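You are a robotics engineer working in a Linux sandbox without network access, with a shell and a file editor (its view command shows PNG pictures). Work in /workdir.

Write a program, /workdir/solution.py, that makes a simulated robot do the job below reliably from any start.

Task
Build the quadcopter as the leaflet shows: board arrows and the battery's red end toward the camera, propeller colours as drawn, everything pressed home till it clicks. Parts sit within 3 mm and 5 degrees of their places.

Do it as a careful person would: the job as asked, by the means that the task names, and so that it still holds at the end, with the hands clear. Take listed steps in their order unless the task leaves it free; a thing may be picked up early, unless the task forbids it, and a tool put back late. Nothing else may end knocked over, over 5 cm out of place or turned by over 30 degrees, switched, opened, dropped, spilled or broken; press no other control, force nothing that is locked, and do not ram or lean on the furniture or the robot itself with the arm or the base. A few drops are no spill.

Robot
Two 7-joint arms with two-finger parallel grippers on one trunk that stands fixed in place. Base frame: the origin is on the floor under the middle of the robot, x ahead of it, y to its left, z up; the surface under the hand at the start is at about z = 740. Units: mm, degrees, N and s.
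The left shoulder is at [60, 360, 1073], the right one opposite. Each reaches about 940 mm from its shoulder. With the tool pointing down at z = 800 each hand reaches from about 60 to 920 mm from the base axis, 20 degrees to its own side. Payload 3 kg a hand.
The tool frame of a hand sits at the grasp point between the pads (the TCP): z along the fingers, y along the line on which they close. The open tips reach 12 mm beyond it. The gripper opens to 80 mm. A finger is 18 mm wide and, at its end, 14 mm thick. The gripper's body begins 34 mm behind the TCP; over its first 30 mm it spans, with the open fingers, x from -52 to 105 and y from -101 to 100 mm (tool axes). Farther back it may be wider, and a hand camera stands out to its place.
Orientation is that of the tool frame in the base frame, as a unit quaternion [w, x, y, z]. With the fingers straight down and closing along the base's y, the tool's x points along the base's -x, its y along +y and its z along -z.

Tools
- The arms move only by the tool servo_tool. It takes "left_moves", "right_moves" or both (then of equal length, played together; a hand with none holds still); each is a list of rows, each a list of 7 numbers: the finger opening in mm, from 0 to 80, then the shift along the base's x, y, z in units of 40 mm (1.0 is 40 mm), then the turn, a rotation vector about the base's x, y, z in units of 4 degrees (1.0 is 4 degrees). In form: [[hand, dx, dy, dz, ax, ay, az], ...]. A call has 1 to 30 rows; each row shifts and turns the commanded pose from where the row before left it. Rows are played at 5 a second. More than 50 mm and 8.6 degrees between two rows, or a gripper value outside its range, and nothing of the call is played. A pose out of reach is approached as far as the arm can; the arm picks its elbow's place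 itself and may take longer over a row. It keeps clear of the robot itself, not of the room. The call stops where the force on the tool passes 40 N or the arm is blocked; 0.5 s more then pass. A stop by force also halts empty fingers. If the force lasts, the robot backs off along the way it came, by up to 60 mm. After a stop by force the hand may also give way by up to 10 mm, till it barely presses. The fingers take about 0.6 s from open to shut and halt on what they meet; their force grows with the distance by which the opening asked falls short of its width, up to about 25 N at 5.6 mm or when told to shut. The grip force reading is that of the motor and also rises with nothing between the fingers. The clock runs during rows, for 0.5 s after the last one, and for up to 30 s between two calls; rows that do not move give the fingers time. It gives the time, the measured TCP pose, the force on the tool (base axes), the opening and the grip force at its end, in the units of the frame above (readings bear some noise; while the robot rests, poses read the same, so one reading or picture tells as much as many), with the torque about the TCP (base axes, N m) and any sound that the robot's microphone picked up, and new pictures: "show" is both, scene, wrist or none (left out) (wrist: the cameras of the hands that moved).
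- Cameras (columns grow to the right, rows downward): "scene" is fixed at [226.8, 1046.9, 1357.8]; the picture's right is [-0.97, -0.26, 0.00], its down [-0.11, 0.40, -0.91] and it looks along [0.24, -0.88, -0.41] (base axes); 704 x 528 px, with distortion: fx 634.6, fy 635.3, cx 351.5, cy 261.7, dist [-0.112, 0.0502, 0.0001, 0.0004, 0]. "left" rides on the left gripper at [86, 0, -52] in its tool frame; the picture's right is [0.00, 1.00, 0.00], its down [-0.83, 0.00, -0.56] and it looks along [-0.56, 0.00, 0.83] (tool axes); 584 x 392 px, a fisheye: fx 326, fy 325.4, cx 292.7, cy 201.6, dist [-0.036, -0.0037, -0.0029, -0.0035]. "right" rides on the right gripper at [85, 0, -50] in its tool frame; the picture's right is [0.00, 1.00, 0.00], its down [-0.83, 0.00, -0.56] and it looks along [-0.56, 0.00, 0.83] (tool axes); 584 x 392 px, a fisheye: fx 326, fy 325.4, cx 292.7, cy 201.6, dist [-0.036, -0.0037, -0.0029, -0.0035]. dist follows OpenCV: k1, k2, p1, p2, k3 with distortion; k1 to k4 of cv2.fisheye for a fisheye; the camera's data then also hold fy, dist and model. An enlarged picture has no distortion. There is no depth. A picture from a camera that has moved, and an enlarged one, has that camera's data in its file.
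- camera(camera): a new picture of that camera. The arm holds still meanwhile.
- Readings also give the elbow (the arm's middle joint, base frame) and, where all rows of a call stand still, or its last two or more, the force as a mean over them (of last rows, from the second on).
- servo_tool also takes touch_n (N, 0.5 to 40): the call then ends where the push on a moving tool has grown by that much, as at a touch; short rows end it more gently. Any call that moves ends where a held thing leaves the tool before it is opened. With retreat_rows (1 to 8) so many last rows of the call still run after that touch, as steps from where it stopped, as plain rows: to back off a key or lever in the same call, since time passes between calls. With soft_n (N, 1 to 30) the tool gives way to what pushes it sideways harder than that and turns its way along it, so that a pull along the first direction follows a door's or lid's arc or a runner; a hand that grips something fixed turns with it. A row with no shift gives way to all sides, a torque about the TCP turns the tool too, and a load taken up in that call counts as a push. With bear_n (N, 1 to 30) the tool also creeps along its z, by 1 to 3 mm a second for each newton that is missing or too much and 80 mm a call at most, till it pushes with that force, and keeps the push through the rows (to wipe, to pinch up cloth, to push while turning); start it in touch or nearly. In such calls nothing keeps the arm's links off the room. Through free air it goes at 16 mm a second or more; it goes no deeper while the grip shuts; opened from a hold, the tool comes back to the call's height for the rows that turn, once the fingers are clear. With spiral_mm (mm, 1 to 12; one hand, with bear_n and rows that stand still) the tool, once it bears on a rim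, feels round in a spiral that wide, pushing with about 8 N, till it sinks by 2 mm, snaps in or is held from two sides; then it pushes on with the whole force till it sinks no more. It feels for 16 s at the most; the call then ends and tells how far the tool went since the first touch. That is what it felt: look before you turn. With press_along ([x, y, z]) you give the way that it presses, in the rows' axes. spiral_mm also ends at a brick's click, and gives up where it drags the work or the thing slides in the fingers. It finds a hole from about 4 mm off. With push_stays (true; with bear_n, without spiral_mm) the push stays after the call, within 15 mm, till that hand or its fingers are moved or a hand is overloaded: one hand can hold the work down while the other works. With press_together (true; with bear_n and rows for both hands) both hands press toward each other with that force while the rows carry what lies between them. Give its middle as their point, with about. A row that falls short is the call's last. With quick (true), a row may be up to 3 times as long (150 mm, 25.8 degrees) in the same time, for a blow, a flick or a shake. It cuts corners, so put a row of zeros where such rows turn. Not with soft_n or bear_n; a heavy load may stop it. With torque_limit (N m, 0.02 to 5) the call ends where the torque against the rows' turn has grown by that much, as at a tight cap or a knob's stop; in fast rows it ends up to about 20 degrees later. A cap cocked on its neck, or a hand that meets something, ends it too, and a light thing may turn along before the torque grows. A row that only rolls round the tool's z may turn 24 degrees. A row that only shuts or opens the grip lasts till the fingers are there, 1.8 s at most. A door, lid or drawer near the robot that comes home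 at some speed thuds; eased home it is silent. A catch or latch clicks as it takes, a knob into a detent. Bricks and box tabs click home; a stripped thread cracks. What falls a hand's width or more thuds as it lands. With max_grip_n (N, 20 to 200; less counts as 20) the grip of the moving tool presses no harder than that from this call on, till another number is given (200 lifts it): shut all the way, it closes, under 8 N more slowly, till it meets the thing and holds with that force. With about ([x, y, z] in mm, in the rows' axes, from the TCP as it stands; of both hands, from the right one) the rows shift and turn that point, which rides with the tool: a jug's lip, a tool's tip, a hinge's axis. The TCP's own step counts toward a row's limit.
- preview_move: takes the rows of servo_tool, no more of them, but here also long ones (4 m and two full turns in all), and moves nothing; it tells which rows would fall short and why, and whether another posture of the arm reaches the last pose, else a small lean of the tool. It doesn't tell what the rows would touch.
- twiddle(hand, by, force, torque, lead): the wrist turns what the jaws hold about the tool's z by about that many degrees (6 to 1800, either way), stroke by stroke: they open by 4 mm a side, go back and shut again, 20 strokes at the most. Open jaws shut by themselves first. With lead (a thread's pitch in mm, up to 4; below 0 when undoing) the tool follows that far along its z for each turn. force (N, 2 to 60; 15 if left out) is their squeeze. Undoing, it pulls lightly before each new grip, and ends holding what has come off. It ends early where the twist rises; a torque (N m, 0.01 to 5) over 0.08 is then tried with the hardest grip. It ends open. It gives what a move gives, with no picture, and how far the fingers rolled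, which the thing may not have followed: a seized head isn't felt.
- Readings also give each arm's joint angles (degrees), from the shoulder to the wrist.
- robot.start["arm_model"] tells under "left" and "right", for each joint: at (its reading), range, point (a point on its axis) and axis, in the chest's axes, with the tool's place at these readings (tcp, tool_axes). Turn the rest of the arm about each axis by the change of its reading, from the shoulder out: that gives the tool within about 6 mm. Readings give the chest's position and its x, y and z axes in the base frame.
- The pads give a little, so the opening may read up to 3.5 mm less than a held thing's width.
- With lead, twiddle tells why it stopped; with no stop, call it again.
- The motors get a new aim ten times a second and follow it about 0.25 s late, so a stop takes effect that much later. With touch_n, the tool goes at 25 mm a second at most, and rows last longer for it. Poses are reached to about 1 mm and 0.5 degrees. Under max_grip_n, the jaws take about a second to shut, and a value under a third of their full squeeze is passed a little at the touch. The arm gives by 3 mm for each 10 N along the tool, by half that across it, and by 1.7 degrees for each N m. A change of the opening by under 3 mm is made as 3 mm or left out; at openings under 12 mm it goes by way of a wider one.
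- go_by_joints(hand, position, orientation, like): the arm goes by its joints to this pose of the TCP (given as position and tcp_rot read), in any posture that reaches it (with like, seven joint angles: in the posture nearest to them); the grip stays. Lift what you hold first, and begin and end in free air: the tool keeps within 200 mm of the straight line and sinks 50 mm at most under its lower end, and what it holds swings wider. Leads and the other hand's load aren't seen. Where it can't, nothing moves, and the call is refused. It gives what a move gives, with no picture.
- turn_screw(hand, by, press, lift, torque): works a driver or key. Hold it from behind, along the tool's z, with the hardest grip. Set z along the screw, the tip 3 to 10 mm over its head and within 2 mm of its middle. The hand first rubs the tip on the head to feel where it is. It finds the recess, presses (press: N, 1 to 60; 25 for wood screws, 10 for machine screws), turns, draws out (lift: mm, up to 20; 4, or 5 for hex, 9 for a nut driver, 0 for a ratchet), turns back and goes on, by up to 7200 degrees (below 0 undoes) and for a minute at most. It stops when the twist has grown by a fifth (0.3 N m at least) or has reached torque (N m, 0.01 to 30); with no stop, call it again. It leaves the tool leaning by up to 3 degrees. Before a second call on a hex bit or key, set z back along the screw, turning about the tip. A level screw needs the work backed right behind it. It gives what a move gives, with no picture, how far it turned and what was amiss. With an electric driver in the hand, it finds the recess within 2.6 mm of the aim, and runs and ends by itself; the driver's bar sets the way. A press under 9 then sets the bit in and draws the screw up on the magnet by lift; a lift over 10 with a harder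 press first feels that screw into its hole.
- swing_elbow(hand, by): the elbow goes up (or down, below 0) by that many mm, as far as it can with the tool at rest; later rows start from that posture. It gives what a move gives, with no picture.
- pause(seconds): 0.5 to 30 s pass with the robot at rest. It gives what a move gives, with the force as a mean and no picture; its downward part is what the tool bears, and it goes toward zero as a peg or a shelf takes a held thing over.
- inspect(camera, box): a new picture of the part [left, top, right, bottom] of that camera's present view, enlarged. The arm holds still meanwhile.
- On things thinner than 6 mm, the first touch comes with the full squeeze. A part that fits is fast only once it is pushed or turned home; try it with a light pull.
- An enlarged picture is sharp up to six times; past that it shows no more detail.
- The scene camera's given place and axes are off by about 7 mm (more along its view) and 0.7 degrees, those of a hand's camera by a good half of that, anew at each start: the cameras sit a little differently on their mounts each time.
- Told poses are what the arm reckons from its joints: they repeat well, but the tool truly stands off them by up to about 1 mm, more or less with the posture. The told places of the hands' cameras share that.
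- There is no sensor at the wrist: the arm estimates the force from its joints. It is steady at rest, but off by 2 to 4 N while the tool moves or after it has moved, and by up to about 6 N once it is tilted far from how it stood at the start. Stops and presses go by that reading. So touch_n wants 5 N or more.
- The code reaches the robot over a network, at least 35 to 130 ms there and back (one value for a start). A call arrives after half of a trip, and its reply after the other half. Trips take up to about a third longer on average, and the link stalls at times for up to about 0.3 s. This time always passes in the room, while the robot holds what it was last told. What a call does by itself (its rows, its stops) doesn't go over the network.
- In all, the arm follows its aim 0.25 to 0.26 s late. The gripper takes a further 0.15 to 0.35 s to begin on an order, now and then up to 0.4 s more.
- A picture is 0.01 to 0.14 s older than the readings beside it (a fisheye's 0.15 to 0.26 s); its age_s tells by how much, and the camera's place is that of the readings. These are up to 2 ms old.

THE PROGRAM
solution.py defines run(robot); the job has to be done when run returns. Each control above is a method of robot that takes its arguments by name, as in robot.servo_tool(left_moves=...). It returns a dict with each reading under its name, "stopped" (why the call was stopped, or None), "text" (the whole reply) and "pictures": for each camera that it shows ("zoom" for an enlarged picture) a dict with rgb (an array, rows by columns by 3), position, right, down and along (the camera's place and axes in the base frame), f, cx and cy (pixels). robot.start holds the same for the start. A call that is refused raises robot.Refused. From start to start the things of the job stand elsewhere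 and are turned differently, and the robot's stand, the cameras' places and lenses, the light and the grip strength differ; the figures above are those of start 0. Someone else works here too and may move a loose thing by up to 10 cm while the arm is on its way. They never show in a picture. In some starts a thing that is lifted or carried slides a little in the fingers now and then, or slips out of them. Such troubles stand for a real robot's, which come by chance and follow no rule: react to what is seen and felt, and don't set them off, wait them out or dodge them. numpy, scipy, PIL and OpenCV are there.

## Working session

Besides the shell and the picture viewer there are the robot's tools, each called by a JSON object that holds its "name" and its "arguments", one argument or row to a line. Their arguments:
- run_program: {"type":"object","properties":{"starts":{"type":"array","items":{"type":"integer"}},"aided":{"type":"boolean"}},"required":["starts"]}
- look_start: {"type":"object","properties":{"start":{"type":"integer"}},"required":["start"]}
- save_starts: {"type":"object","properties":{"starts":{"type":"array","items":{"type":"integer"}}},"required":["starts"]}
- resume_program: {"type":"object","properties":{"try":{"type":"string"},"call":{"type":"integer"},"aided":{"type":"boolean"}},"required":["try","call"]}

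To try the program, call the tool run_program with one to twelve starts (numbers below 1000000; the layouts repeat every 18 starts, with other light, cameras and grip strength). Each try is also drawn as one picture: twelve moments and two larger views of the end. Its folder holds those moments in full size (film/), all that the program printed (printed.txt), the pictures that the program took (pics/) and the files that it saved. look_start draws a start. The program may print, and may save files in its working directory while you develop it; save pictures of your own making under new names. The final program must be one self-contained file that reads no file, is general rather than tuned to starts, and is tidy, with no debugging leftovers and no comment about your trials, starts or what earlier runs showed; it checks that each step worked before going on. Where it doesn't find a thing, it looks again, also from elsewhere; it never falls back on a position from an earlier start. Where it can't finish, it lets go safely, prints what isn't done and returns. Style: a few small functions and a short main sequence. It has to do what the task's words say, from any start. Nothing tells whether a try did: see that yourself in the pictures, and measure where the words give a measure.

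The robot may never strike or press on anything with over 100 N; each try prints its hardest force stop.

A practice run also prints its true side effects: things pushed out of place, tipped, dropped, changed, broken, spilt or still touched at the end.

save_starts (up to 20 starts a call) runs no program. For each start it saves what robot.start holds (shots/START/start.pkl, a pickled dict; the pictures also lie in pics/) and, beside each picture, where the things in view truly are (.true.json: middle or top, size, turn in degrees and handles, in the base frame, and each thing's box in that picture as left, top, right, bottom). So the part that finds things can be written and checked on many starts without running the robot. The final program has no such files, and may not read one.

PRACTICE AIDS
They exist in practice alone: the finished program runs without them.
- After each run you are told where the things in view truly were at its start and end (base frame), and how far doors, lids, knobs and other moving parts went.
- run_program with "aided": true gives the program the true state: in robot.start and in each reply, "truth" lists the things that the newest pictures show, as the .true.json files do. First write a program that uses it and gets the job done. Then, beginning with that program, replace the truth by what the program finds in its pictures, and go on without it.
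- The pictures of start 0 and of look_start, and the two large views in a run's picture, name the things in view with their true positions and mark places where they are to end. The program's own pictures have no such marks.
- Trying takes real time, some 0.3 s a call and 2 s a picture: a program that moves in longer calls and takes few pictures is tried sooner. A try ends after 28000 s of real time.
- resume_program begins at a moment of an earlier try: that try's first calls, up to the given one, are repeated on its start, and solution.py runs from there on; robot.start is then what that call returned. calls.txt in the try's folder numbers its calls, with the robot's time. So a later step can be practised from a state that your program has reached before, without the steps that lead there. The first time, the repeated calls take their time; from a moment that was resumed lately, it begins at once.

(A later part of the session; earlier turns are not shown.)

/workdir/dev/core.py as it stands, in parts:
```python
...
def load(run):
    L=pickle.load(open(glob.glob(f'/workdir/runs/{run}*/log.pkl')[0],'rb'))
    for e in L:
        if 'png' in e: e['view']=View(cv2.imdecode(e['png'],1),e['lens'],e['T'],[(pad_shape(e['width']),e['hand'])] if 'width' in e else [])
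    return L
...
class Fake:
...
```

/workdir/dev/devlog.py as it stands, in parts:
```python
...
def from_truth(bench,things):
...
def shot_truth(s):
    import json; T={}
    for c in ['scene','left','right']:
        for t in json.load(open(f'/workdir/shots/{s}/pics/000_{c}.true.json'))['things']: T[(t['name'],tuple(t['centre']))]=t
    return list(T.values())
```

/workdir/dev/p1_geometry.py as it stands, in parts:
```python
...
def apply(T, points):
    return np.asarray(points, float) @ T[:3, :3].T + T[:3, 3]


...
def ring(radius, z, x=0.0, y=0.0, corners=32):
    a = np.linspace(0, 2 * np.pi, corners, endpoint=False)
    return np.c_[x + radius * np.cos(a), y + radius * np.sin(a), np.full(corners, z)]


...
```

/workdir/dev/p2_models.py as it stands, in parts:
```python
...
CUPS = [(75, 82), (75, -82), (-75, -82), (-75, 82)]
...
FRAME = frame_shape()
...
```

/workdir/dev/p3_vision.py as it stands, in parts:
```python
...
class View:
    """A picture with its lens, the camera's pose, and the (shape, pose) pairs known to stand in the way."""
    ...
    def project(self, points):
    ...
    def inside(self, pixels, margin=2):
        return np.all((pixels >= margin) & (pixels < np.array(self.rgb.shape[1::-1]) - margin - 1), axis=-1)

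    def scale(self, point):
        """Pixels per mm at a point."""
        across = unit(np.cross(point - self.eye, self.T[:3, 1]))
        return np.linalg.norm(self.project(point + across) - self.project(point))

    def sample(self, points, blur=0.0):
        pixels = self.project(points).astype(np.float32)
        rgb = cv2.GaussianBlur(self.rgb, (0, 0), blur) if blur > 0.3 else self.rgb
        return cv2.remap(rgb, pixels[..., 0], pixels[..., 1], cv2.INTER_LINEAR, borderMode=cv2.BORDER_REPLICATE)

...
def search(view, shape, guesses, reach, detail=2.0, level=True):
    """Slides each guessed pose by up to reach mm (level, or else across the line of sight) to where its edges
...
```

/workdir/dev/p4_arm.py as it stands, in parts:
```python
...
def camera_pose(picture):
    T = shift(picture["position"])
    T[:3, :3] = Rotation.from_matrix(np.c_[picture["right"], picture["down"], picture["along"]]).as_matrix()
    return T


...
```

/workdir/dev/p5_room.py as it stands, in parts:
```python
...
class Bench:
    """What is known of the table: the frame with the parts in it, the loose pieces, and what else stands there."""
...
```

```bash
cd /workdir/dev && cat p7_skills.py devlog.py e8.py core.py show.py mk.sh sq.sh fake.py
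```

```text
# ---------------------------------------------------------------- looking closely

class Astray(Exception):
    """A thing is not where it was thought to be, or a step did not work; near tells where to look."""

    def __init__(self, message, near):
        super().__init__(message)
        self.near = np.array(near[:2])


def around(shape, T, margin):
    return np.vstack([apply(T, shape.corners) + step for step in margin * np.r_[np.eye(3), -np.eye(3)]])


def locate(view, shape, guesses, reach, slack, level=True, detail=2.0):
    """The best fit from any of the guesses: (pose, support)."""
    matches = search(view, shape, guesses, reach, detail, level)[:2]
    return max([(guesses[0], 0.0)] + [refine([view], shape, T, slack) for _, T in matches], key=lambda fit: fit[1])


def turned(T, shape, yaws):
    """The pose turned about the upright through the shape's middle."""
    middle = apply(T, shape.middle)
    return [pose(*middle, yaw) @ shift(-middle) @ T for yaw in yaws]


def see_frame(bench, arm, *blockers):
    """Measures the frame again."""
    view = arm.picture(around(bench.built, bench.frame, 8), blockers)
    slack = [3, 3, 0.7, 0.2, 0.2, 2]
    T, support = refine([view], bench.built, bench.frame, slack, (3, 2, 1.2, 0.7, 0.5))
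    if support < 0.68:
        T, support = max((T, support), locate(view, bench.built, turned(bench.frame, FRAME, range(-9, 10, 3)), 25, slack,
                                              detail=1.0), key=lambda fit: fit[1])
    note("frame", view, support, T, bench.frame, arm)  #dev
    if support < 0.58:
        raise Astray("the frame has moved", bench.frame[:3, 3])
    bench.frame = T


def see_piece(bench, arm, piece):
    """Measures a loose piece again."""
    shape = piece.kind.shape
    view = arm.picture(around(shape, piece.T, 12), [(bench.built, bench.frame)])
    slack = [3, 3, 0.5, 0.2, 0.2, 3] if piece.kind is not AERIAL else [0.5, 3, 3, 3, 0.5, 0.01]
    T, support = locate(view, shape, turned(piece.T, shape, (0,) if piece.kind is MOTOR else range(-15, 16, 5)), 9, slack)
    note("piece " + piece.kind.name, view, support, T, piece.T, arm)  #dev
    if support < 0.6:
        raise Astray("the " + piece.kind.name + " has moved", piece.T[:3, 3])
    piece.T = T


def check_hold(grasp):
    if abs(grasp.arm.width - grasp.width + 1) > 3.5:
        raise Astray("the " + grasp.piece.kind.name + " is not in the fingers", grasp.arm.T[:3, 3])


def see_load(grasp):
    """Measures how the piece sits in the fingers."""
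    arm, shape = grasp.arm, grasp.piece.kind.shape
    check_hold(grasp)
    view = arm.picture(around(shape, arm.T @ inv(grasp.G), 8))
    start, slack, spans = arm.T @ inv(grasp.G), [2, 2, 2, 2, 2, 2], (2, 1.2, 0.7, 0.4, 0.25)
    T, support = refine([view], shape, start, slack, spans)
    if support < 0.72:
        guesses = [arm.T @ pose(0.56 * depth, 0, -0.83 * depth, pitch=pitch) @ inv(grasp.G)
                   for depth in (-6, -3, 0, 3, 6) for pitch in range(-18, 19, 6)]
        other = refine([view], shape, locate(view, shape, guesses, 8, slack, False, 3.0)[0], slack, spans)
        T, support = max((T, support), other, key=lambda fit: fit[1])
    note("load " + grasp.piece.kind.name, view, support, T, start, arm)  #dev
    if support < 0.5:
        raise Astray("the " + grasp.piece.kind.name + " sits askew in the fingers", arm.T[:3, 3])
    grasp.G = inv(T) @ arm.T


def sits(bench, arm, kind, seat):
    """Looks whether a part is in its seat."""
    place = bench.frame @ seat
    view = arm.picture(around(kind.shape, place, 12), [(bench.built, bench.frame)])
    T, support = refine([view], kind.shape, place, [1, 1, 2, 2, 2, 3], (3, 2, 1.2, 0.7, 0.4))
    note("seat " + kind.name, view, support, T, place, arm)  #dev
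    return support > 0.55 and np.linalg.norm((T - place)[:3, 3]) < 2.5 and angle(T[:3, 2], place[:3, 2]) < 4


# ---------------------------------------------------------------- handling

def calibrate(bench, arm):
    """Finds how the camera really sits on the hand from four views of the frame."""
    relief, middle, told, seen = bench.relief(), apply(bench.frame, [0, 0, DECK]), [], []
    for yaw, pitch in [(0, 15), (70, 0), (-10, -15), (-85, 0)]:
        stands = [arm.facing(middle, heading(middle - arm.shoulder) + arm.sign * yaw * share, pitch + lean, 250)
                  for share in (1, 0.7, 0.4) for lean in (0, 10, -10, -20)]
        stand = next((T for T in stands if relief.cost(arm, T, 69) < np.inf), None)
        if stand is not None and travel(arm, relief, stand):
            view = arm.picture(around(FRAME, bench.frame, 18))
            T, support = locate(view, FRAME, turned(bench.frame, FRAME, (0, -3, 3)), 14, [5, 5, 5, 2, 2, 2], detail=1.0)
            note("calib", view, support, T, bench.frame, arm)  #dev
            if support > 0.6:
                told.append(view.T @ inv(arm.correction))
                seen.append(inv(view.T) @ T)
    marks = np.array([(x, y, 22) for x, y in CUPS] + [(0, 0, 120)])

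    def misfit(v):
        frame = bench.frame @ pose(*v[6:])
        return np.r_[np.ravel([apply(a @ twist(v[:6]) @ b, marks) - apply(frame, marks) for a, b in zip(told, seen)]),
                     2 * (frame[2, 3] - TABLE), 0.05 * v[:3]]

    fit = least_squares(misfit, np.zeros(10), loss="soft_l1", f_scale=0.7, x_scale=[1, 1, 1, .005, .005, .005, 1, 1, 1, .5])
    trace("calibrated", arm.side, len(seen), fit.x * [1, 1, 1, 57.3, 57.3, 57.3, 1, 1, 1, 1], np.std(fit.fun))  #dev
    if len(seen) < 3 or np.std(fit.fun) > 0.8:
        raise Astray("the frame did not hold still", middle)
    arm.correction, bench.frame = twist(fit.x[:6]), bench.frame @ pose(*fit.x[6:])


def park(bench, arm):
    goal = pose(330, 350 * arm.sign, 1130)
    if np.linalg.norm((arm.T - goal)[:3, 3]) > 20:
        travel(arm, bench.relief(), goal)


def take(bench, grasp):
    """Picks a piece up."""
    arm, piece = grasp.arm, grasp.piece
    travel(arm, bench.relief(), pose(z=45) @ piece.T @ grasp.G, opening=grasp.width + PLAY)
    see_piece(bench, arm, piece)
    goal = piece.T @ grasp.G
    if not (arm.settle(pose(z=28) @ goal) and arm.move(goal, stride=5, touch_n=9)):
        raise Astray("something is in the way of the fingers", goal[:3, 3])
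    arm.grip(0)
    grasp.G = inv(piece.T) @ arm.T
    bench.held = grasp
    arm.move(pose(z=18) @ arm.aim, stride=6)
    check_hold(grasp)


def carry(bench, grasp, goal):
    travel(grasp.arm, bench.relief(grasp.piece), goal, grasp.load())
    check_hold(grasp)


def release(bench, grasp):
    grasp.arm.grip(grasp.width + 8)
    bench.held = None
    grasp.arm.move(pose(z=48) @ grasp.arm.aim, stride=16)


def set_down(bench, grasp, T):
    """Puts the held piece on the table."""
    carry(bench, grasp, pose(z=15) @ T @ grasp.G)
    see_load(grasp)
    grasp.arm.move(pose(z=-1) @ T @ grasp.G, stride=3, touch_n=6)
    grasp.piece.T = T
    release(bench, grasp)


def clicks(arm, forces):
    """Presses harder and harder until something clicks."""
    for force in forces:
        if "snap" not in arm.sounds:
            arm.bear(force)
    return "snap" in arm.sounds


def put_in(bench, grasp, seat):
    """Brings the held piece over its seat, lowers it and presses it home."""
    arm, kind = grasp.arm, grasp.piece.kind
    carry(bench, grasp, pose(z=kind.entry + 20) @ bench.frame @ seat @ grasp.G)
    for height in (kind.entry + 6, kind.entry + 2):
        see_load(grasp)
        see_frame(bench, arm, (kind.shape, arm.T @ inv(grasp.G)))
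        goal = bench.frame @ seat @ grasp.G
        arm.settle(pose(z=height) @ goal)
    arm.sounds = ""
    arm.ref = goal  #dev
    arm.move(pose(z=-1) @ goal, stride=2.5, touch_n=7)
    check_hold(grasp)
    clicked = clicks(arm, (16, 23, 30) if kind is not GREEN else (16,))
    release(bench, grasp)
    arm.ref = None  #dev
    see_frame(bench, arm, (kind.shape, bench.frame @ seat))
    good = sits(bench, arm, kind, seat)
    trace("result", kind.name, "clicked", clicked, "sits", good)  #dev
    bench.loose.remove(grasp.piece)
    bench.fit(kind, seat)


def use(bench, arm):
    """Gets the other arm out of the way."""
    for other in bench.arms:
        if other is not arm:
            park(bench, other)


def advance(bench, seats):
    """Puts the easiest piece into one of these seats, or where it can be taken for that.  Gives the seats left."""
    plans = [(plan_direct(bench, piece, seat), piece, index) for index, (kind, seat) in enumerate(seats)
             for piece in bench.loose if piece.kind is kind]
    (cost, grasp, seat), piece, index = min(plans, key=lambda plan: plan[0][0])
    relay = plan_relay(bench, piece, seats[index][1]) if cost > (150 if piece.kind is AERIAL else 60) else [np.inf]
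    if relay[0] < cost:
        trace("== relay", piece.kind.name, round(relay[0]), relay[1].arm.side, desc(piece.T @ relay[1].G), desc(relay[2]))  #dev
        use(bench, relay[1].arm)
        take(bench, relay[1])
        set_down(bench, *relay[1:])
        return seats
    if grasp is None:
        raise Astray("the " + piece.kind.name + " is out of reach", piece.T[:3, 3])
    trace("==", piece.kind.name, round(cost), grasp.arm.side, desc(piece.T @ grasp.G), desc(bench.frame @ seat @ grasp.G))  #dev
    use(bench, grasp.arm)
    take(bench, grasp)
    put_in(bench, grasp, seat)
    return seats[:index] + seats[index + 1:]


# ---- development logging
import pickle as _pk, time as _time
np.set_printoptions(precision=2, suppress=True, linewidth=170)
LOG=[]; SPY=[None]
def desc(T): return np.r_[T[:3,3],Rotation.from_matrix(T[:3,:3]).as_euler('ZYX',degrees=True)]
class Spy:
    def __init__(s,r): s._r=r; s.start=r.start; s.Refused=r.Refused; s.n=0; s.truth={}; s.clock=0; s.note(r.start); SPY[0]=s
    def note(s,rep):
        if rep.get('truth'): s.truth=rep['truth']
        s.clock=rep.get('clock',s.clock)
    def __getattr__(s,name):
        f=getattr(s._r,name)
        def g(**k):
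            rep=f(**k); s.n+=1; s.note(rep)
            return rep
        return g
def trace(*a): print(f'[{SPY[0].n if SPY[0] else 0:3d} {SPY[0].clock if SPY[0] else 0:5.0f}s]',*a)
def tell(arm,reply,miss,limits):
    ref=getattr(arm,'ref',None)
    if reply['stopped'] or reply.get('heard') or 'bear_n' in limits or ref is not None or np.linalg.norm(miss[:3])>2:
        extra=[l for l in reply['text'].split('\n') if not l.startswith(('left','right','chest','clock','stops so far'))]
        trace('   ',arm.side[0],{k:v for k,v in limits.items() if k!='press_along'},'d',(arm.T-ref)[:3,3] if ref is not None else '', 'miss',miss[:3],'F',arm.force,'w',arm.width,extra)
def note(tag,view,support,T,start,arm,**k):
    trace('  ',tag,round(support,2),desc(inv(start)@T))
    LOG.append(dict(tag=tag,n=SPY[0].n,png=cv2.imencode('.jpg',view.rgb,[cv2.IMWRITE_JPEG_QUALITY,97])[1],lens={a:b for a,b in view.lens.items() if a!='rgb'},T=view.T,fit=T,start=start,support=support,hand=arm.T,width=arm.width,side=arm.side,**k))
def savelog(): _pk.dump(LOG,open('log.pkl','wb'))
def from_truth(bench,things):
    K={'green':GREEN,'purple':PURPLE,'black':CAMERA,'yellow':BATTERY,'red':CANOPY,'white':AERIAL,'orange':ORANGE,'blue':BLUE}
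    for t in things:
        n=t['name']; x,y,z=t['centre']
        if 'frame' in n: bench.frame=pose(x,y,740,t['yaw'])@pose(4); continue
        k=MOTOR if n=='quadcopter motor' else K.get(n.split()[0])
        if k is None or 'peg' in n: continue
        T=pose(x,y,round(t['foot_top_z'][0]),t['yaw'])
        if k is CAMERA: T=T@pose(-5.5)
        if k is AERIAL: T=pose(x,y,747.2,t["yaw"]-97,85.3)@pose(z=-35.1)
        if k in (ORANGE,BLUE): bench.pegs+=[prism(ring(62,TABLE,x,y),TABLE+12),prism(ring(6,TABLE,x,y),TABLE+23)]
        bench.loose.append(Piece(k,T))
def shot_truth(s):
    import json; T={}
    for c in ['scene','left','right']:
        for t in json.load(open(f'/workdir/shots/{s}/pics/000_{c}.true.json'))['things']: T[(t['name'],tuple(t['centre']))]=t
    return list(T.values())


def run(robot):
    robot=Spy(robot); arms=[Arm(robot,'left'),Arm(robot,'right')]; b=Bench(arms); arms[0].room=560; seen={}
    def shoot(a,tag):
        v=a.picture(); note(tag,v,0,np.eye(4),np.eye(4),a,truth=robot.truth); return robot.truth
    try:
        for a in arms: a.move(pose(*a.T[:2,3],1120),pose(330,a.sign*350,1130))
        for a in arms:
            for x,y in [(430,300),(640,300),(640,60),(430,60)]:
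                a.move(pose(x,a.sign*y-(30 if a.sign<0 else 0),1080,0,22))
                for t in shoot(a,'survey'): seen[(t['name'],tuple(t['centre']))]=t
            a.move(pose(330,a.sign*350,1130))
        from_truth(b,seen.values()); trace('pieces',len(b.loose))
        for a in arms: use(b,a); calibrate(b,a)
        fails=0
        for step in STEPS:
            while step:
                try: step=advance(b,step)
                except Astray as e:
                    fails+=1; trace('ASTRAY',e,e.near)
                    if fails>6: return
                    a=min(arms,key=lambda a:a.T[2,3]); a.ref=None
                    if b.held and a.width>3: return
                    b.held=None; a.move(pose(z=60)@a.aim); travel(a,b.relief(),a.facing(np.r_[e.near,740],0,22,330),opening=80)
                    n=Bench(arms); T=shoot(a,'again'); from_truth(n,T)
                    for t in T:
                        if t['tilt']>3 and 'aerial' not in t['name']: trace('TILTED',t)
                    if n.frame is not None and np.linalg.norm((n.frame-b.frame)[:3,3])>4: trace('frame moved',desc(n.frame)); b.frame=n.frame
                    for p in n.loose:
                        d=lambda T:np.linalg.norm((T-p.T)[:2,3])
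                        if any(k is p.kind and d(b.frame@S)<5 for k,S in b.fitted): continue
                        same=[q for q in b.loose if q.kind is p.kind]
                        if same and min(d(q.T) for q in same)>8:
                            gone=[q for q in same if not any(r.kind is q.kind and np.linalg.norm((r.T-q.T)[:2,3])<8 for r in n.loose)]
                            q=min(gone,key=lambda q:d(q.T)); trace('moved',p.kind.name,desc(q.T),desc(p.T)); q.T=p.T
        use(b,None)
    finally: savelog()
import glob,pickle,os,sys
for f in sorted(glob.glob('/workdir/dev/p[0-9]_*.py'))+['/workdir/dev/devlog.py']: exec(compile(open(f).read(),f,'exec'))
def load(run):
    L=pickle.load(open(glob.glob(f'/workdir/runs/{run}*/log.pkl')[0],'rb'))
    for e in L:
        if 'png' in e: e['view']=View(cv2.imdecode(e['png'],1),e['lens'],e['T'],[(pad_shape(e['width']),e['hand'])] if 'width' in e else [])
    return L
def draw(view,items,k=1,crop=None):
    im=cv2.resize(view.rgb,None,fx=k,fy=k,interpolation=cv2.INTER_CUBIC)
    for shape,T in items:
        _,px,_,_=view.edges(shape,T)
        for p in (px+0.5)*k-0.5: cv2.circle(im,(int(round(p[0]*8)),int(round(p[1]*8))),int(5*k),(255,0,255),-1,cv2.LINE_AA,3)
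    return im
from mont import mont
KINDS={k.name:k for st in STEPS for k,_ in st}
class Fake:
    def __init__(s,n): s.start=pickle.load(open(f'/workdir/shots/{n}/start.pkl','rb'))
from core import *
L=load(sys.argv[1]); ns=[int(a) for a in sys.argv[4:]]; ims=[]; lab=[]
for e in L:
    if e.get('n') in ns and 'view' in e:
        t=e['tag'].split(' ',1); shape=KINDS[t[1]].shape if len(t)>1 and t[1] in KINDS else FRAME
        ims.append(draw(e['view'],[(shape,e['fit'])] if e.get('fit') is not None else [])); lab.append(f"{e['n']} {e['tag']} {e['support']:.2f}")
mont(ims,'/workdir/pics/v.png',int(sys.argv[2]),int(sys.argv[3]),lab)
#!/bin/bash
cd /workdir/dev; cat p[0-9]_*.py devlog.py $1 > ../solution.py; python3 -c "import ast;ast.parse(open('/workdir/solution.py').read())"
#!/bin/bash
# squeeze a printed log
sed -E 's/\.([0-9])[0-9]*/.\1/g; s/\. / /g; s/\.\]/]/g; s/-0(\.0)?([] ])/0\2/g; s/\[ +/[/g; s/ +\]/]/g; s/  +/ /g; s/; the commanded pose.*//; s/stopped in row/stop/; s/\((left|right) hand\): //; s/the force on the tool changed by as much as was asked/touch/; s/ \[\]$//; s/ miss \[[^]]*\]//'
from core import *
import time
class Sim(Fake):
    class Refused(Exception): pass
    def __init__(s,n):
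        super().__init__(n); s.K={k:Linkage(s.start,k) for k in ('left','right')}; s.q={k:np.array(s.start[k+'_joint angles']) for k in s.K}
        s.cmd={k:s.K[k].skeleton(s.q[k])[0] for k in s.K}; s.w={k:80. for k in s.K}; s.t=0; s.out={k:0 for k in s.K}; s.err=0; s.unw=0; s.dev=0; s.calls=0; s.bench=None; s.minc=99
    def reply(s):
        r=dict(stopped=None,text='',clock=s.t,heard='snap'); s.calls+=1
        for k in s.K:
            T=s.K[k].skeleton(s.q[k])[0]; r[k+'_position']=T[:3,3]; r[k+'_tcp_rot']=np.roll(Rotation.from_matrix((T@TOOL)[:3,:3]).as_quat(),1); r[k+'_grip_width']=s.w[k]; r[k+'_joint angles']=s.q[k]; r[k+'_wrist_force']=[0,0,0]
        return r
    def servo_tool(s,**k):
        side='left' if 'left_moves' in k else 'right'; K=s.K[side]
        for row in k[side+'_moves']:
            assert np.linalg.norm(row[1:4])*40<=50 and np.linalg.norm(row[4:])*4<=8.6,row
            s.w[side]=row[0] if row[0]>0 else s.hold
            for i in range(2):
                C=twist([0,0,0,*np.radians(np.array(row[4:])*2)])@s.cmd[side]; C[:3,3]=s.cmd[side][:3,3]+np.array(row[1:4])*20; s.cmd[side]=C; s.q[side]=K.follow(s.q[side],C)
            T,e,_=K.skeleton(s.q[side]); s.out[side]=max(s.out[side],K.sign*e[1]); er=np.linalg.norm((T-C)[:3,3]); s.err=max(s.err,er); s.t+=0.2
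        s.t+=0.7; return s.reply()
    def go_by_joints(s,hand,position,orientation,like):
        K=s.K[hand]; T=K.skeleton(s.q[hand])[0]; s.unw+=1
        s.dev=max(s.dev,max(np.linalg.norm((K.skeleton(s.q[hand]+(like-s.q[hand])*a)[0]-T)[:3,3]) for a in (.25,.5,.75))); s.q[hand]=np.array(like); s.cmd[hand]=K.skeleton(s.q[hand])[0]; s.t+=2; return s.reply()
import core
V='-v' in sys.argv
for n in ('see_frame','see_piece','see_load','sits'): setattr(core,n,lambda *a:True)
core.tell=lambda *a:None
if not V: core.trace=lambda *a:None
take0=core.take
def take(b,g): r.hold=g.width-1; take0(b,g)
core.take=take
for n in [int(a) for a in sys.argv[1:] if a!='-v']:
    r=Sim(n); b=Bench([Arm(r,'left'),Arm(r,'right')]); from_truth(b,shot_truth(n)); t0=time.time(); msg=''
    b.arms[0].room=560; b.arms[1].room=415
    for a in b.arms: park(b,a)
    for step in STEPS:
        try:
            for i in range(12):
                if step: step=advance(b,step)
        except Astray as e: msg+=str(e)+'; '
        except ValueError as e: msg+='unseen '+step[0][0].name+'; '
    print(n,f'cpu {time.time()-t0:.0f} sim {r.t:.0f} calls {r.calls} out',{k:round(v) for k,v in r.out.items()},'err',round(r.err,1),'unwinds',r.unw,'dev',round(r.dev),msg,flush=True)
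```

View /workdir/start0/pics/000_scene.png

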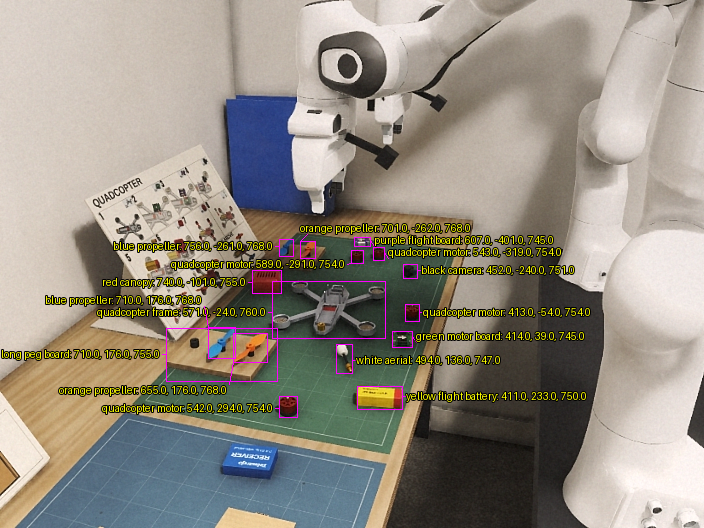

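```bash
cd /workdir && ls runs runs/011_start2 runs/011_start2/film pics | head -120; cat dev/mont.py; cat tab.py
```

```text
pics:
leaf.png
m0.png
m1.png
m2.png
v.png
v1.png
v2.png

runs:
002_start7
003_start7
004_start7
005_start7
006_start7
007_start7
008_start7
009_start7
010_start7
011_start16
011_start2

runs/011_start2:
calls.txt
film
film.png
log.pkl
pics
printed.txt
solution.py

runs/011_start2/film:
00_0s.png
01_25s.png
02_48s.png
03_77s.png
04_99s.png
05_123s.png
06_155s.png
07_188s.png
08_238s.png
09_298s.png
10_353s.png
11_425s.png
import sys,glob
from PIL import Image, ImageDraw
def mont(files,out,cols=3,size=584,labels=None):
    rows=(len(files)+cols-1)//cols
    im=Image.new('RGB',(cols*size,rows*size))
    for i,f in enumerate(files):
        a=(Image.open(f) if isinstance(f,str) else Image.fromarray(f)).convert('RGB'); k=size/max(a.size); a=a.resize((int(a.size[0]*k),int(a.size[1]*k)),Image.LANCZOS)
        ImageDraw.Draw(a).text((3,3),labels[i] if labels else (f.split('/')[-1] if isinstance(f,str) else str(i)),fill=(255,255,0))
        im.paste(a,((i%cols)*size,(i//cols)*size))
    im.save(out)
if __name__=='__main__':
    run=sys.argv[1]; cols=int(sys.argv[2]); size=int(sys.argv[3]); idx=[]
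    for a in sys.argv[4:]:
        idx+=list(range(int(a.split('-')[0]),int(a.split('-')[-1])+1))
    d=glob.glob(f'/workdir/runs/{run}*')[0]
    fs=[f for i in idx for f in sorted(glob.glob(f'{d}/pics/{i:03d}_*.png'))]
    mont(fs,'/workdir/pics/v.png',cols,size)
import json,pickle,glob
for s in range(18):
    T={}
    for c in ['scene','left','right']:
        for t in json.load(open(f'shots/{s}/pics/000_{c}.true.json'))['things']:
            T[(t['name'],tuple(t['centre']))]=t
    d=pickle.load(open(f'shots/{s}/start.pkl','rb'))
    print(s,len(T),'L',d['left_position'],'R',d['right_position'],'chest',d['chest position'])
    print('   ','; '.join(f"{k[0].split()[-1] if 'board' not in k[0] and 'prop' not in k[0] else k[0].split()[0]} {int(k[1][0])},{int(k[1][1])},{int(t['yaw'])}" for k,t in sorted(T.items())))
```

```bash
cd /workdir && cat runs/011_start2/printed.txt | dev/sq.sh | cut -c1-190 | sed -n '22,175p' | grep -v "piece \|walk\|swing"
```

```text
[38 66s] == green board 13 left [549 -87 755.4 -84 0 0] [656.8 19.5 771.2 -91.1 0 0]
[49 89s] load green board 0.8 [0.5 -0.2 -0.3 -0.6 0.5 0.1]
[50 89s] frame 0.7 [0.8 0.2 0.6 0.1 0 0.0]
[54 93s] load green board 0.8 [0 0 0.0 0 0 0]
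[55 93s] frame 0.7 [0.1 0 0 0.0 0 0.0]
[59 99s] l {'touch_n': 7} d [-0.4 -0.3 0.4] F [0.8 -0.3 1.8] w 37.2
[60 101s] l {'bear_n': 16} d [0.3 -0.5 0.4] F [-2.2 1.2 16] w 37.2
[61 104s] l {} d [0.1 -0.5 0.6] F [1.6 -0.8 -1.3] w 46.2
[62 105s] l {} d [-0.5 0.4 39.4] F [0.4 0.3 0] w 46.2
[63 105s] frame 0.7 [0.4 0.5 0.1 0.1 0.0 0]
[64 105s] seat green board 0.8 [-0.1 0.1 -0.4 0.1 0.1 0]
[64 105s] result green board clicked False sits True
[64 105s] == purple board 17 right [615 -196 753.5 -46 0 0] [657.6 18.0 780.2 89.1 0.1 0]
[75 131s] load purple board 0.7 [0.3 -0.8 0.2 0.1 0 0]
[76 131s] frame 0.7 [-1.1 -0.8 -0.6 0 0.2 0]
[80 135s] load purple board 0.7 [0 0.0 0 0 0 0]
[81 135s] frame 0.7 [0.0 0 0 0.0 0.1 0.0]
[85 141s] r {'touch_n': 7} d [1.6 0.6 1.5] F [-0.7 0.5 3.6] w 37.1
[86 143s] r {'bear_n': 16} d [1.6 0.6 1.1] F [-4 -3 15.3] w 37.1
[87 145s] r {'bear_n': 23} d [1.7 0.5 0.4] F [-5.7 -4.9 23.1] w 37.1 ['heard: snap']
[88 147s] r {} d [2.1 0.5 0] F [-0.3 0.4 0] w 46.1
[89 148s] r {} d [1 0.4 36.8] F [1.5 1.8 0.6] w 46.1
[90 148s] frame 0.7 [0.0 1.8 0 0.0 0.0 0]
[91 148s] seat purple board 0.8 [-0.1 -0.2 0.3 0.0 0 0]
[91 148s] result purple board clicked True sits True
[91 148s] == camera 1 left [514.2 -255.9 758.8 -114 0 0] [657.9 -27.1 774.4 -90.9 0.1 0.0]
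[106 178s] load camera 0.8 [-1.4 0.4 1.0 0.5 0.5 0]
[107 178s] frame 0.7 [1.0 0.4 1.0 0.0 0 0.0]
[109 180s] load camera 0.9 [1.9 0.2 -0.9 -0.6 -0.3 0.0]
[110 180s] frame 0.7 [0.0 0.3 -0.3 0 0 0]
[112 183s] l {'touch_n': 7} d [-0.2 -0.3 3.4] F [0.1 -0.4 0.7] w 18.3 ["stop 5 touch
[113 185s] l {'bear_n': 16} d [0.4 -1.1 0.5] F [-0.8 0.4 10.5] w 18.4
[114 187s] l {'bear_n': 23} d [0.6 -1.1 -0.4] F [-5.2 4.3 23.3] w 18.3 ['heard: snap']
[115 188s] l {} d [0.5 -1.3 -0.6] F [0.8 -0.9 -0.3] w 27.3 ['heard: pop']
[116 190s] l {} d [-0.1 -0.2 34.7] F [-0.2 -0.2 -0.1] w 27.3
[117 190s] frame 0.7 [0.9 0.6 0 0.0 0.0 0]
[118 190s] seat camera 0.9 [0.3 0.6 0.6 0.3 -0.3 -0.5]
[118 190s] result camera clicked True sits True
[118 190s] == battery 2 right [547 227 759.8 142 0 0] [661.2 86.2 776.5 89.1 -0.2 0.0]
[129 214s] load battery 0.9 [-1.0 0.4 -0.1 0.0 -0.1 0.1]
[130 214s] frame 0.7 [-1.3 0.0 -0.6 -0.1 0.0 0.0]
[132 216s] load battery 0.9 [0.3 0 0.3 0.0 0.1 -0.1]
[133 216s] frame 0.7 [0.3 -0.1 0.1 0.0 0 0.0]
[137 221s] r {'touch_n': 7} d [0.6 0.1 1.2] F [-0.2 0.6 1.3] w 25.5 ["stop 5 touch
[138 223s] r {'bear_n': 16} d [1.5 1.3 0.5] F [-4.3 -1.8 14.8] w 25.5
[139 225s] r {'bear_n': 23} d [1.5 1.3 0] F [-7.2 -5.3 23.4] w 25.5 ['heard: snap']
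[140 228s] r {} d [1.5 1.4 0] F [0.2 0.3 -0.9] w 34.5
[141 229s] r {} d [0.5 0.1 34.5] F [-0.2 0.9 -0.6] w 34.5
[142 229s] frame 0.7 [-0.5 1.2 0.6 -0.1 0.0 0.0]
[143 229s] seat battery 0.9 [-0.7 -0.2 -1.3 0.0 0.1 0]
[143 229s] result battery clicked True sits True
[143 229s] == canopy 14 right [710 -343 759.8 11 0 0] [661.2 18.3 776.3 88.9 -0.2 0]
[151 247s] load canopy 0.9 [0.0 0.1 0.1 0.4 0.2 0]
[152 247s] frame 0.8 [0.0 0.0 -0.7 0.0 0.0 0.0]
[156 251s] load canopy 0.9 [0.0 0 0.0 0.0 0 0]
[157 251s] frame 0.8 [0.2 0.0 0 0 0 0]
[161 258s] r {'touch_n': 7} d [0.3 0 1.5] F [0.6 1 1.3] w 50.6 ["stop 13 touch
[162 260s] r {'bear_n': 16} d [1.2 0.5 1.4] F [-5 -2.8 15.8] w 50.6
[163 262s] r {'bear_n': 23} d [1.3 0.6 1.3] F [-6.2 -4.7 22.3] w 50.6
[164 264s] r {'bear_n': 30} d [1.4 0.6 0.1] F [-10 -6.7 29.9] w 50.6 ['heard: snap']
[165 266s] r {} d [2.4 0.5 0.1] F [0.7 1.2 -0.6] w 58.6
[166 268s] r {} d [0.6 0.1 32.2] F [-1.5 0.1 -1.3] w 58.6
[167 268s] frame 0.8 [0.0 2.3 0.1 0.0 0.0 0.0]
[168 268s] seat canopy 0.9 [0.0 0.2 0.4 0 0.2 0]
[168 268s] result canopy clicked True sits True
[168 268s] == motor 0 right [510 157 759.8 94 0 0] [583.5 124.4 776.0 88.9 -0.2 0]
[176 282s] load motor 0.8 [2.1 0.3 -0.1 -0.1 -0.4 0]
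[177 282s] frame 0.8 [0.2 -0.8 0 0 -0.1 0.0]
[179 284s] load motor 0.8 [0.0 0 0 -0.1 0 0]
[180 284s] frame 0.8 [0.0 0.2 -0.1 0 0 0.0]
[182 288s] r {'touch_n': 7} d [0.1 0.2 4.8] F [-0.1 0.6 1.6] w 26.6 ["stop 4 touch
[183 290s] r {'bear_n': 16} d [0.6 3.3 0.0] F [-2.5 1.2 13] w 26.6
[184 292s] r {'bear_n': 23} d [1.0 3.2 -0.9] F [-6.4 -0.7 23.2] w 26.6
[185 294s] r {'bear_n': 30} d [1.6 3.5 -1.1] F [-7 -2.8 30.8] w 26.6
[186 296s] r {} d [2.2 3.5 0.0] F [-0.6 2.3 0.8] w 36.6
[187 298s] r {} d [-0.2 -0.2 29.5] F [0.8 -0.7 0.9] w 36.6
[188 298s] frame 0.8 [0.3 0.5 0.9 0.4 0.0 0.0]
[189 298s] seat motor 0.9 [0.5 -0.1 0.1 0.0 0.0 0.0]
[189 298s] result motor clicked False sits True
[189 298s] == motor 0 right [504 67 759.8 90 0 0] [745.2 -28.4 776.6 69.3 0 0]
[197 312s] load motor 0.8 [-0.9 -2.0 -0.3 0 0.3 -0.4]
[198 312s] frame 0.7 [-0.3 0.8 -0.8 0.0 0.1 0]
[200 315s] load motor 0.8 [-0.1 0 0 0.0 0.3 0.0]
[201 315s] frame 0.7 [-0.3 -0.1 0.0 0 0 0.0]
[203 318s] r {'touch_n': 7} d [0.2 0.4 4.5] F [-0.3 1 0.4] w 26.4 ["stop 5 touch
[204 320s] r {'bear_n': 16} d [1.7 2.5 1.8] F [-2.9 1.5 16.5] w 26.4
[205 322s] r {'bear_n': 23} d [2.3 3.9 0.2] F [-4.5 3.6 23.2] w 26.4
[206 324s] r {'bear_n': 30} d [3.1 3.9 -0.4] F [-5.7 1.8 29.3] w 26.4
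[207 326s] r {} d [4.0 3.6 -0.3] F [0.2 0.6 0.1] w 36.4
[208 328s] r {} d [0.4 -0.3 27.7] F [-0.5 2 -1] w 36.4
[209 328s] frame 0.7 [1.1 0.8 0.3 -0.1 0.0 0]
[210 328s] seat motor 0.9 [0.0 -0.9 0.2 0.1 0 0.2]
[210 328s] result motor clicked False sits True
[210 328s] == motor 1 left [456 -35 759.8 -98 0 0] [748.5 120.8 776.3 -70.7 0.1 0.1]
[221 353s] load motor 0.8 [1.8 -0.5 -0.4 -0.2 -0.5 0.0]
[222 353s] frame 0.7 [1.1 -0.1 0.3 0.2 -0.1 0]
[224 355s] load motor 0.8 [0.0 0 0 0 0.0 0]
[225 355s] frame 0.8 [0 0.0 -0.4 0 0 0]
[227 359s] l {'touch_n': 7} d [0.2 -1.6 2.5] F [1.5 0.8 0.7] w 26.4 ["stop 5 touch
[228 361s] l {'bear_n': 16} d [1.4 -1.8 -0.2] F [-3.3 3.1 15.7] w 26.4
[229 363s] l {'bear_n': 23} d [1.9 -2.3 -2.0] F [-6.2 2.9 23.1] w 26.4 ['heard: snap']
[230 365s] l {} d [1.8 -2.4 -2.0] F [1.9 -0.8 -0.3] w 36.3
[231 366s] l {} d [0.7 -1.0 33.0] F [1.1 -1.1 0] w 36.3
[232 366s] frame 0.7 [0 1.0 0 -0.3 0 0.0]
[233 366s] seat motor 0.9 [1.0 -0.7 -0.7 -0.2 -0.2 -0.3]
[233 366s] result motor clicked True sits True
[233 366s] == motor 9 left [549.1 303.4 761.4 -73 12 0] [583.3 -28.2 777.5 -90.9 11.9 0.0]
[241 382s] load motor 0.8 [-0.4 -0.3 -0.5 0 0 -0.3]
[242 382s] frame 0.7 [-0.2 -0.2 0.1 0 0.0 0]
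[246 386s] load motor 0.8 [0 0.0 0.0 0 0.0 0]
[247 386s] frame 0.8 [0 0.0 0.1 0 0.0 0.0]
[251 392s] l {'touch_n': 7} d [0.3 -1.2 2.5] F [1 -1 0.5] w 26.1 ["stop 5 touch
[252 394s] l {'bear_n': 16} d [0.4 -2.2 -1.7] F [-4.3 0.9 16.3] w 26.1 ['heard: snap']
[253 396s] l {} d [0.4 -2.1 -1.7] F [1 -1.4 0.2] w 36.1
[254 397s] l {} d [1.1 -0.9 39.5] F [2.2 -0.9 -0.1] w 36.1
[255 397s] frame 0.7 [0.4 0.2 0.0 0.2 0 0.1]
[256 397s] seat motor 0.9 [0 -0.5 -0.7 0.0 0.1 0]
[256 397s] result motor clicked True sits True
[256 397s] == aerial 154 left [806.2 110.2 756.2 79 40 0] [669.9 142.9 822.0 -110.8 -45.2 0.1]
[259 408s] ASTRAY the aerial has moved [794.3 48.6]
[261 411s] l {} d F [1.2 -0.8 -0.2] w 79.9
Traceback (most recent call last):
 File "solution.py", line 1066, in run
 try: step=advance(b,step)
 ~~~~~~~^^^^^^^^
 File "solution.py", line 1000, in advance
```

```bash
cd /workdir/dev && cat > /tmp/a.py <<'E'
from core import *
ims=[]
for r in ('011_start2','011_start16'):
    L=load(r); S=[e for e in L if e['tag']=='survey']
    ims+=[S[i]['view'].rgb for i in (1,2,5)]
    print(r,[ (e['tag'],e['view'].rgb.shape) for e in L][6:14])
print(S[0]['truth'][:3])
im=np.vstack([np.hstack(ims[:3]),np.hstack(ims[3:])]); cv2.imwrite('/workdir/pics/v.png',im[...,::-1])
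E
PYTHONPATH=. python3 /tmp/a.py
```

```text
Traceback (most recent call last):
  File "/tmp/a.py", line 1, in <module>
    from core import *
  File "/workdir/dev/core.py", line 2, in <module>
    for f in sorted(glob.glob('/workdir/dev/p[0-9]_*.py'))+['/workdir/dev/devlog.py']: exec(compile(open(f).read(),f,'exec'))
                                                                                       ~~~~^^^^^^^^^^^^^^^^^^^^^^^^^^^^^^^^^^
  File "/workdir/dev/p0_head.py", line 10, in <module>
    import cv2
ModuleNotFoundError: No module named 'cv2'
```

View /workdir/pics/v.png

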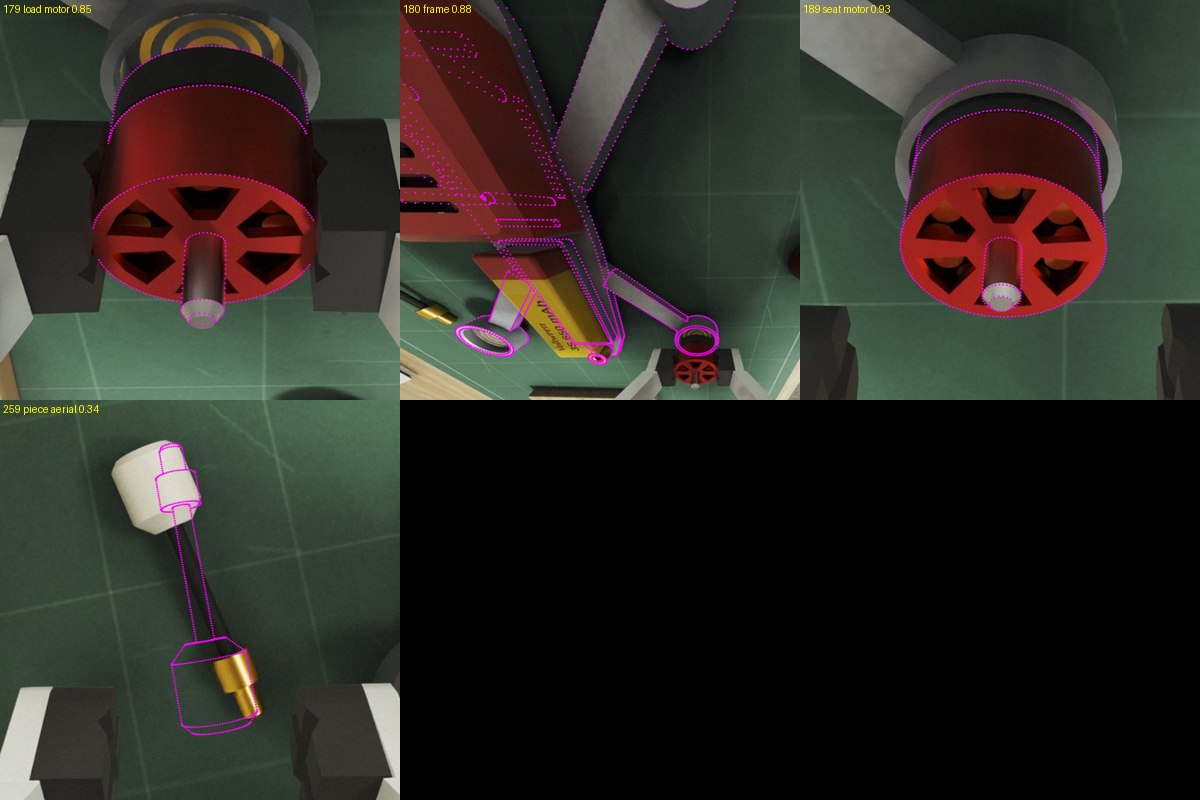

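```bash
cd /workdir/dev && cp /tmp/a.py a.py && python3 a.py | cut -c1-900
```

```text
011_start2 [('survey', (392, 584, 3)), ('survey', (392, 584, 3)), ('calib', (584, 584, 3)), ('calib', (584, 584, 3)), ('calib', (584, 584, 3)), ('calib', (584, 584, 3)), ('calib', (584, 584, 3)), ('calib', (584, 584, 3))]
011_start16 [('survey', (392, 584, 3)), ('survey', (392, 584, 3)), ('calib', (584, 584, 3)), ('calib', (584, 584, 3)), ('calib', (584, 584, 3)), ('calib', (584, 584, 3))]
[{'name': 'quadcopter frame', 'centre': [682.0, 68.0, 760.0], 'size': [192.0, 198.0, 41.0], 'yaw': -80.0, 'tilt': 0, 'foot_top_z': [740.0, 781.0]}, {'name': 'green motor board', 'centre': [757.0, -278.0, 745.0], 'size': [38.0, 38.0, 10.0], 'yaw': 124.0, 'tilt': 0, 'foot_top_z': [740.0, 750.0]}, {'name': 'purple flight board', 'centre': [434.0, 178.0, 745.0], 'size': [38.0, 38.0, 10.0], 'yaw': 102.0, 'tilt': 0, 'foot_top_z': [740.0, 750.0]}]
```

View /workdir/pics/v.png

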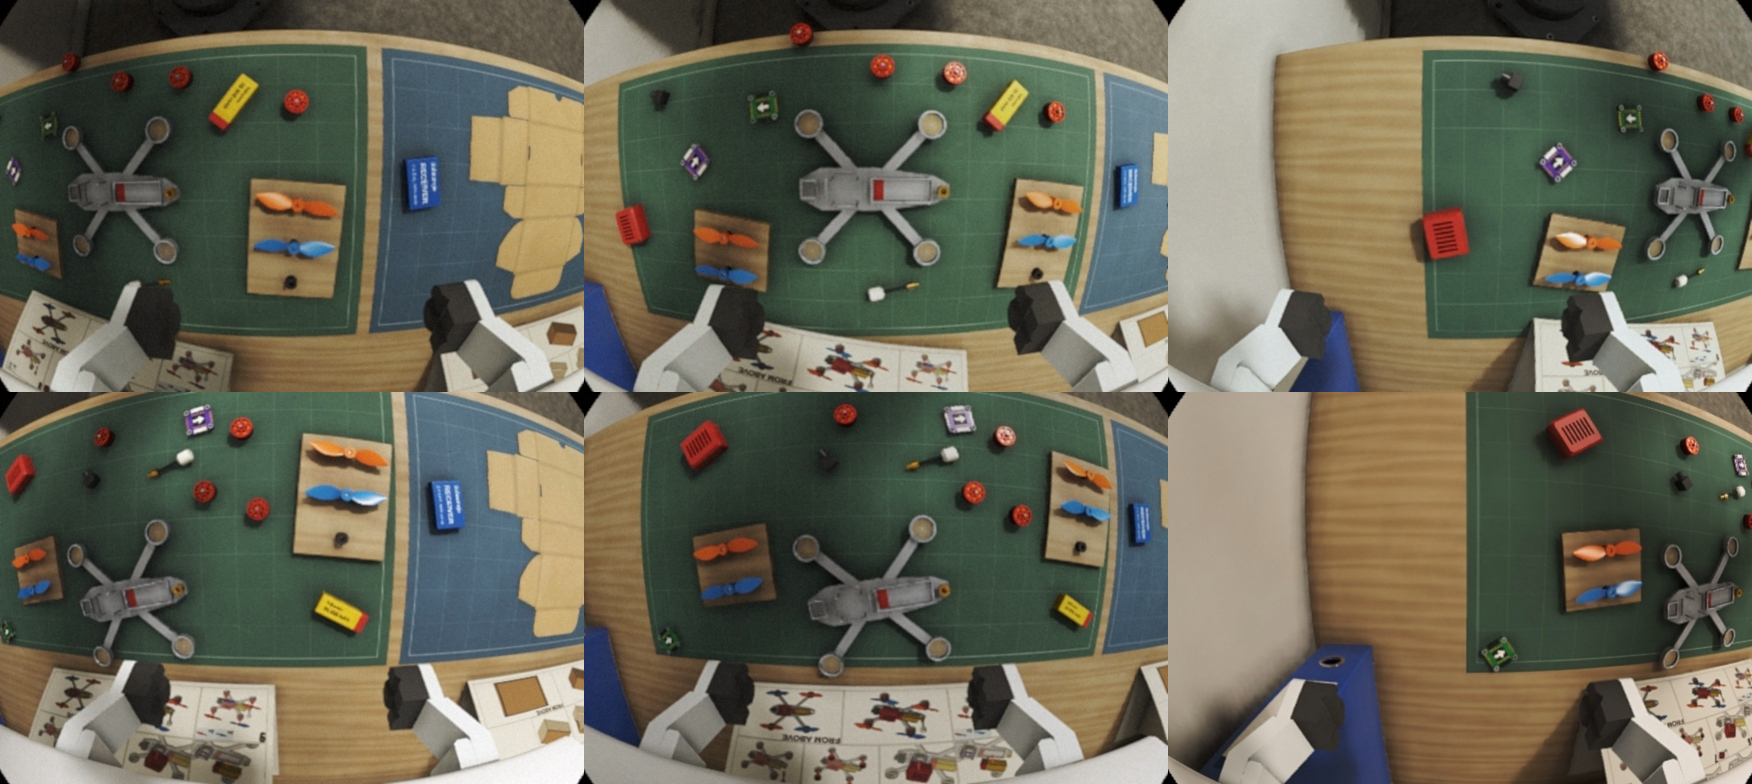

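```bash
cd /workdir/dev && cat > a.py <<'E'
from core import *
import json
MK={'green':[(14,0,5.8),(-14,0,5.8),(14,5,5.8),(-14,-5,5.8)],'purple':[(14,0,5.8),(-14,0,5.8),(14,5,5.8),(-14,-5,5.8)],'camera':[(0,0,21),(2,2,21),(-2,-2,21)],
'battery':[(-28,0,21),(-10,9,21),(0,-9,21),(10,9,21),(-20,9,21)],'canopy':[(0,18,31),(0,-18,31),(15,18,31),(-15,-18,31)],'motor':ring(12,19,corners=8),'orange':[(25,0,5),(-25,0,5),(32,0,5),(-32,0,5),(18,0,5),(-18,0,5)],'blue':[(25,0,5),(-25,0,5),(32,0,5),(-32,0,5),(18,0,5),(-18,0,5)],
'frame':[(x*k,y*k,16) for x,y in CUPS for k in (.5,.65)],'aerial':[(0,0,61)]}
R={}
lf=[]
for s in range(18):
    r=Fake(s); b=Bench([]); tr=shot_truth(s); from_truth(b,tr)
    lf+=[(s,t) for t in tr if t['name']=='leaflet'][:1]
    for side in ('left','right'):
        p=r.start['pictures'][side]; v=View(p['rgb'],p,camera_pose(p))
        g=np.stack(np.meshgrid(np.arange(450,750,4.),np.arange(-300,300,4.),[740.]),-1)[:,:,0]
        c=v.sample(g).reshape(-1,3).astype(float)[v.inside(v.project(g)).ravel()]
        c=c[(c[:,1]>c[:,0]*1.1)&(c[:,1]>c[:,2]*1.02)]; mat=np.median(c,0)
        a=p['rgb'][330:375].reshape(-1,3).astype(float); 
        R.setdefault('mat',[]).append(mat)
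        for k,T,sh in [(q.kind.name.split()[0],q.T,q.kind.shape) for q in b.loose]+[('frame',b.frame,FRAME)]:
            if T is None or k=='aerial' or v.scale(T[:3,3])<0.6 or not v.inside(v.project(T[:3,3]),25) or v.project(T[:3,3])[1]>260: continue
            m=search(v,sh,[T],12,1.0)
            if not m: continue
            c=np.median(v.sample(apply(m[0][1],MK[k])[None])[0].astype(float),0)
            R.setdefault(k,[]).append(c*[55,85,65]/mat)
for k,c in R.items():
    c=np.array(c); hsv=cv2.cvtColor((c/255).astype(np.float32)[None],cv2.COLOR_RGB2HSV)[0]; hsv[:,0]=(hsv[:,0]+40)%360-40
    print(k,len(c),'rgb',np.median(c,0),'H',np.percentile(hsv[:,0],[0,10,50,90,100]).round(),'S',np.percentile(hsv[:,1],[0,10,50,90,100]),'V',np.percentile(hsv[:,2],[0,10,50,90,100]))
print(lf[:4])
E
python3 a.py | cut -c1-900
```

```text
mat 36 rgb [60. 79. 64.] H [ 93. 115. 132. 145. 150.] S [0.17 0.21 0.25 0.27 0.3 ] V [0.22 0.25 0.31 0.35 0.38]
canopy 14 rgb [170.4   56.25  42.51] H [6. 6. 6. 7. 7.] S [0.71 0.72 0.75 0.76 0.78] V [0.49 0.52 0.67 0.76 0.79]
motor 52 rgb [114.27  39.52  28.85] H [ 5.  6.  8.  9. 12.] S [0.7  0.73 0.76 0.78 0.83] V [0.32 0.36 0.45 0.56 0.68]
orange 32 rgb [205.58 140.89  47.89] H [22. 26. 36. 41. 50.] S [0.34 0.56 0.78 0.81 0.82] V [0.66 0.69 0.81 0.93 1.09]
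blue 36 rgb [ 51.56 148.62 201.4 ] H [191. 196. 200. 208. 211.] S [0.42 0.59 0.74 0.78 0.79] V [0.52 0.61 0.79 0.97 1.05]
frame 33 rgb [139.58 164.5  152.  ] H [144. 146. 151. 159. 162.] S [0.1  0.11 0.14 0.16 0.17] V [0.54 0.57 0.65 0.8  0.86]
green 10 rgb [ 42.23 109.1   44.77] H [108. 108. 125. 128. 129.] S [0.56 0.58 0.63 0.68 0.7 ] V [0.31 0.38 0.43 0.6  0.64]
purple 11 rgb [ 91.4   59.5  141.64] H [256. 258. 262. 263. 276.] S [0.35 0.5  0.61 0.62 0.63] V [0.29 0.33 0.56 0.69 0.69]
camera 12 rgb [37.98 41.98 38.45] H [ 98. 117. 125. 142. 147.] S [0.08 0.08 0.11 0.13 0.17] V [0.14 0.16 0.16 0.2  0.23]
battery 13 rgb [199.1  204.27  42.9 ] H [53. 57. 62. 67. 69.] S [0.67 0.7  0.77 0.81 0.82] V [0.59 0.65 0.8  0.92 0.96]
[]
```

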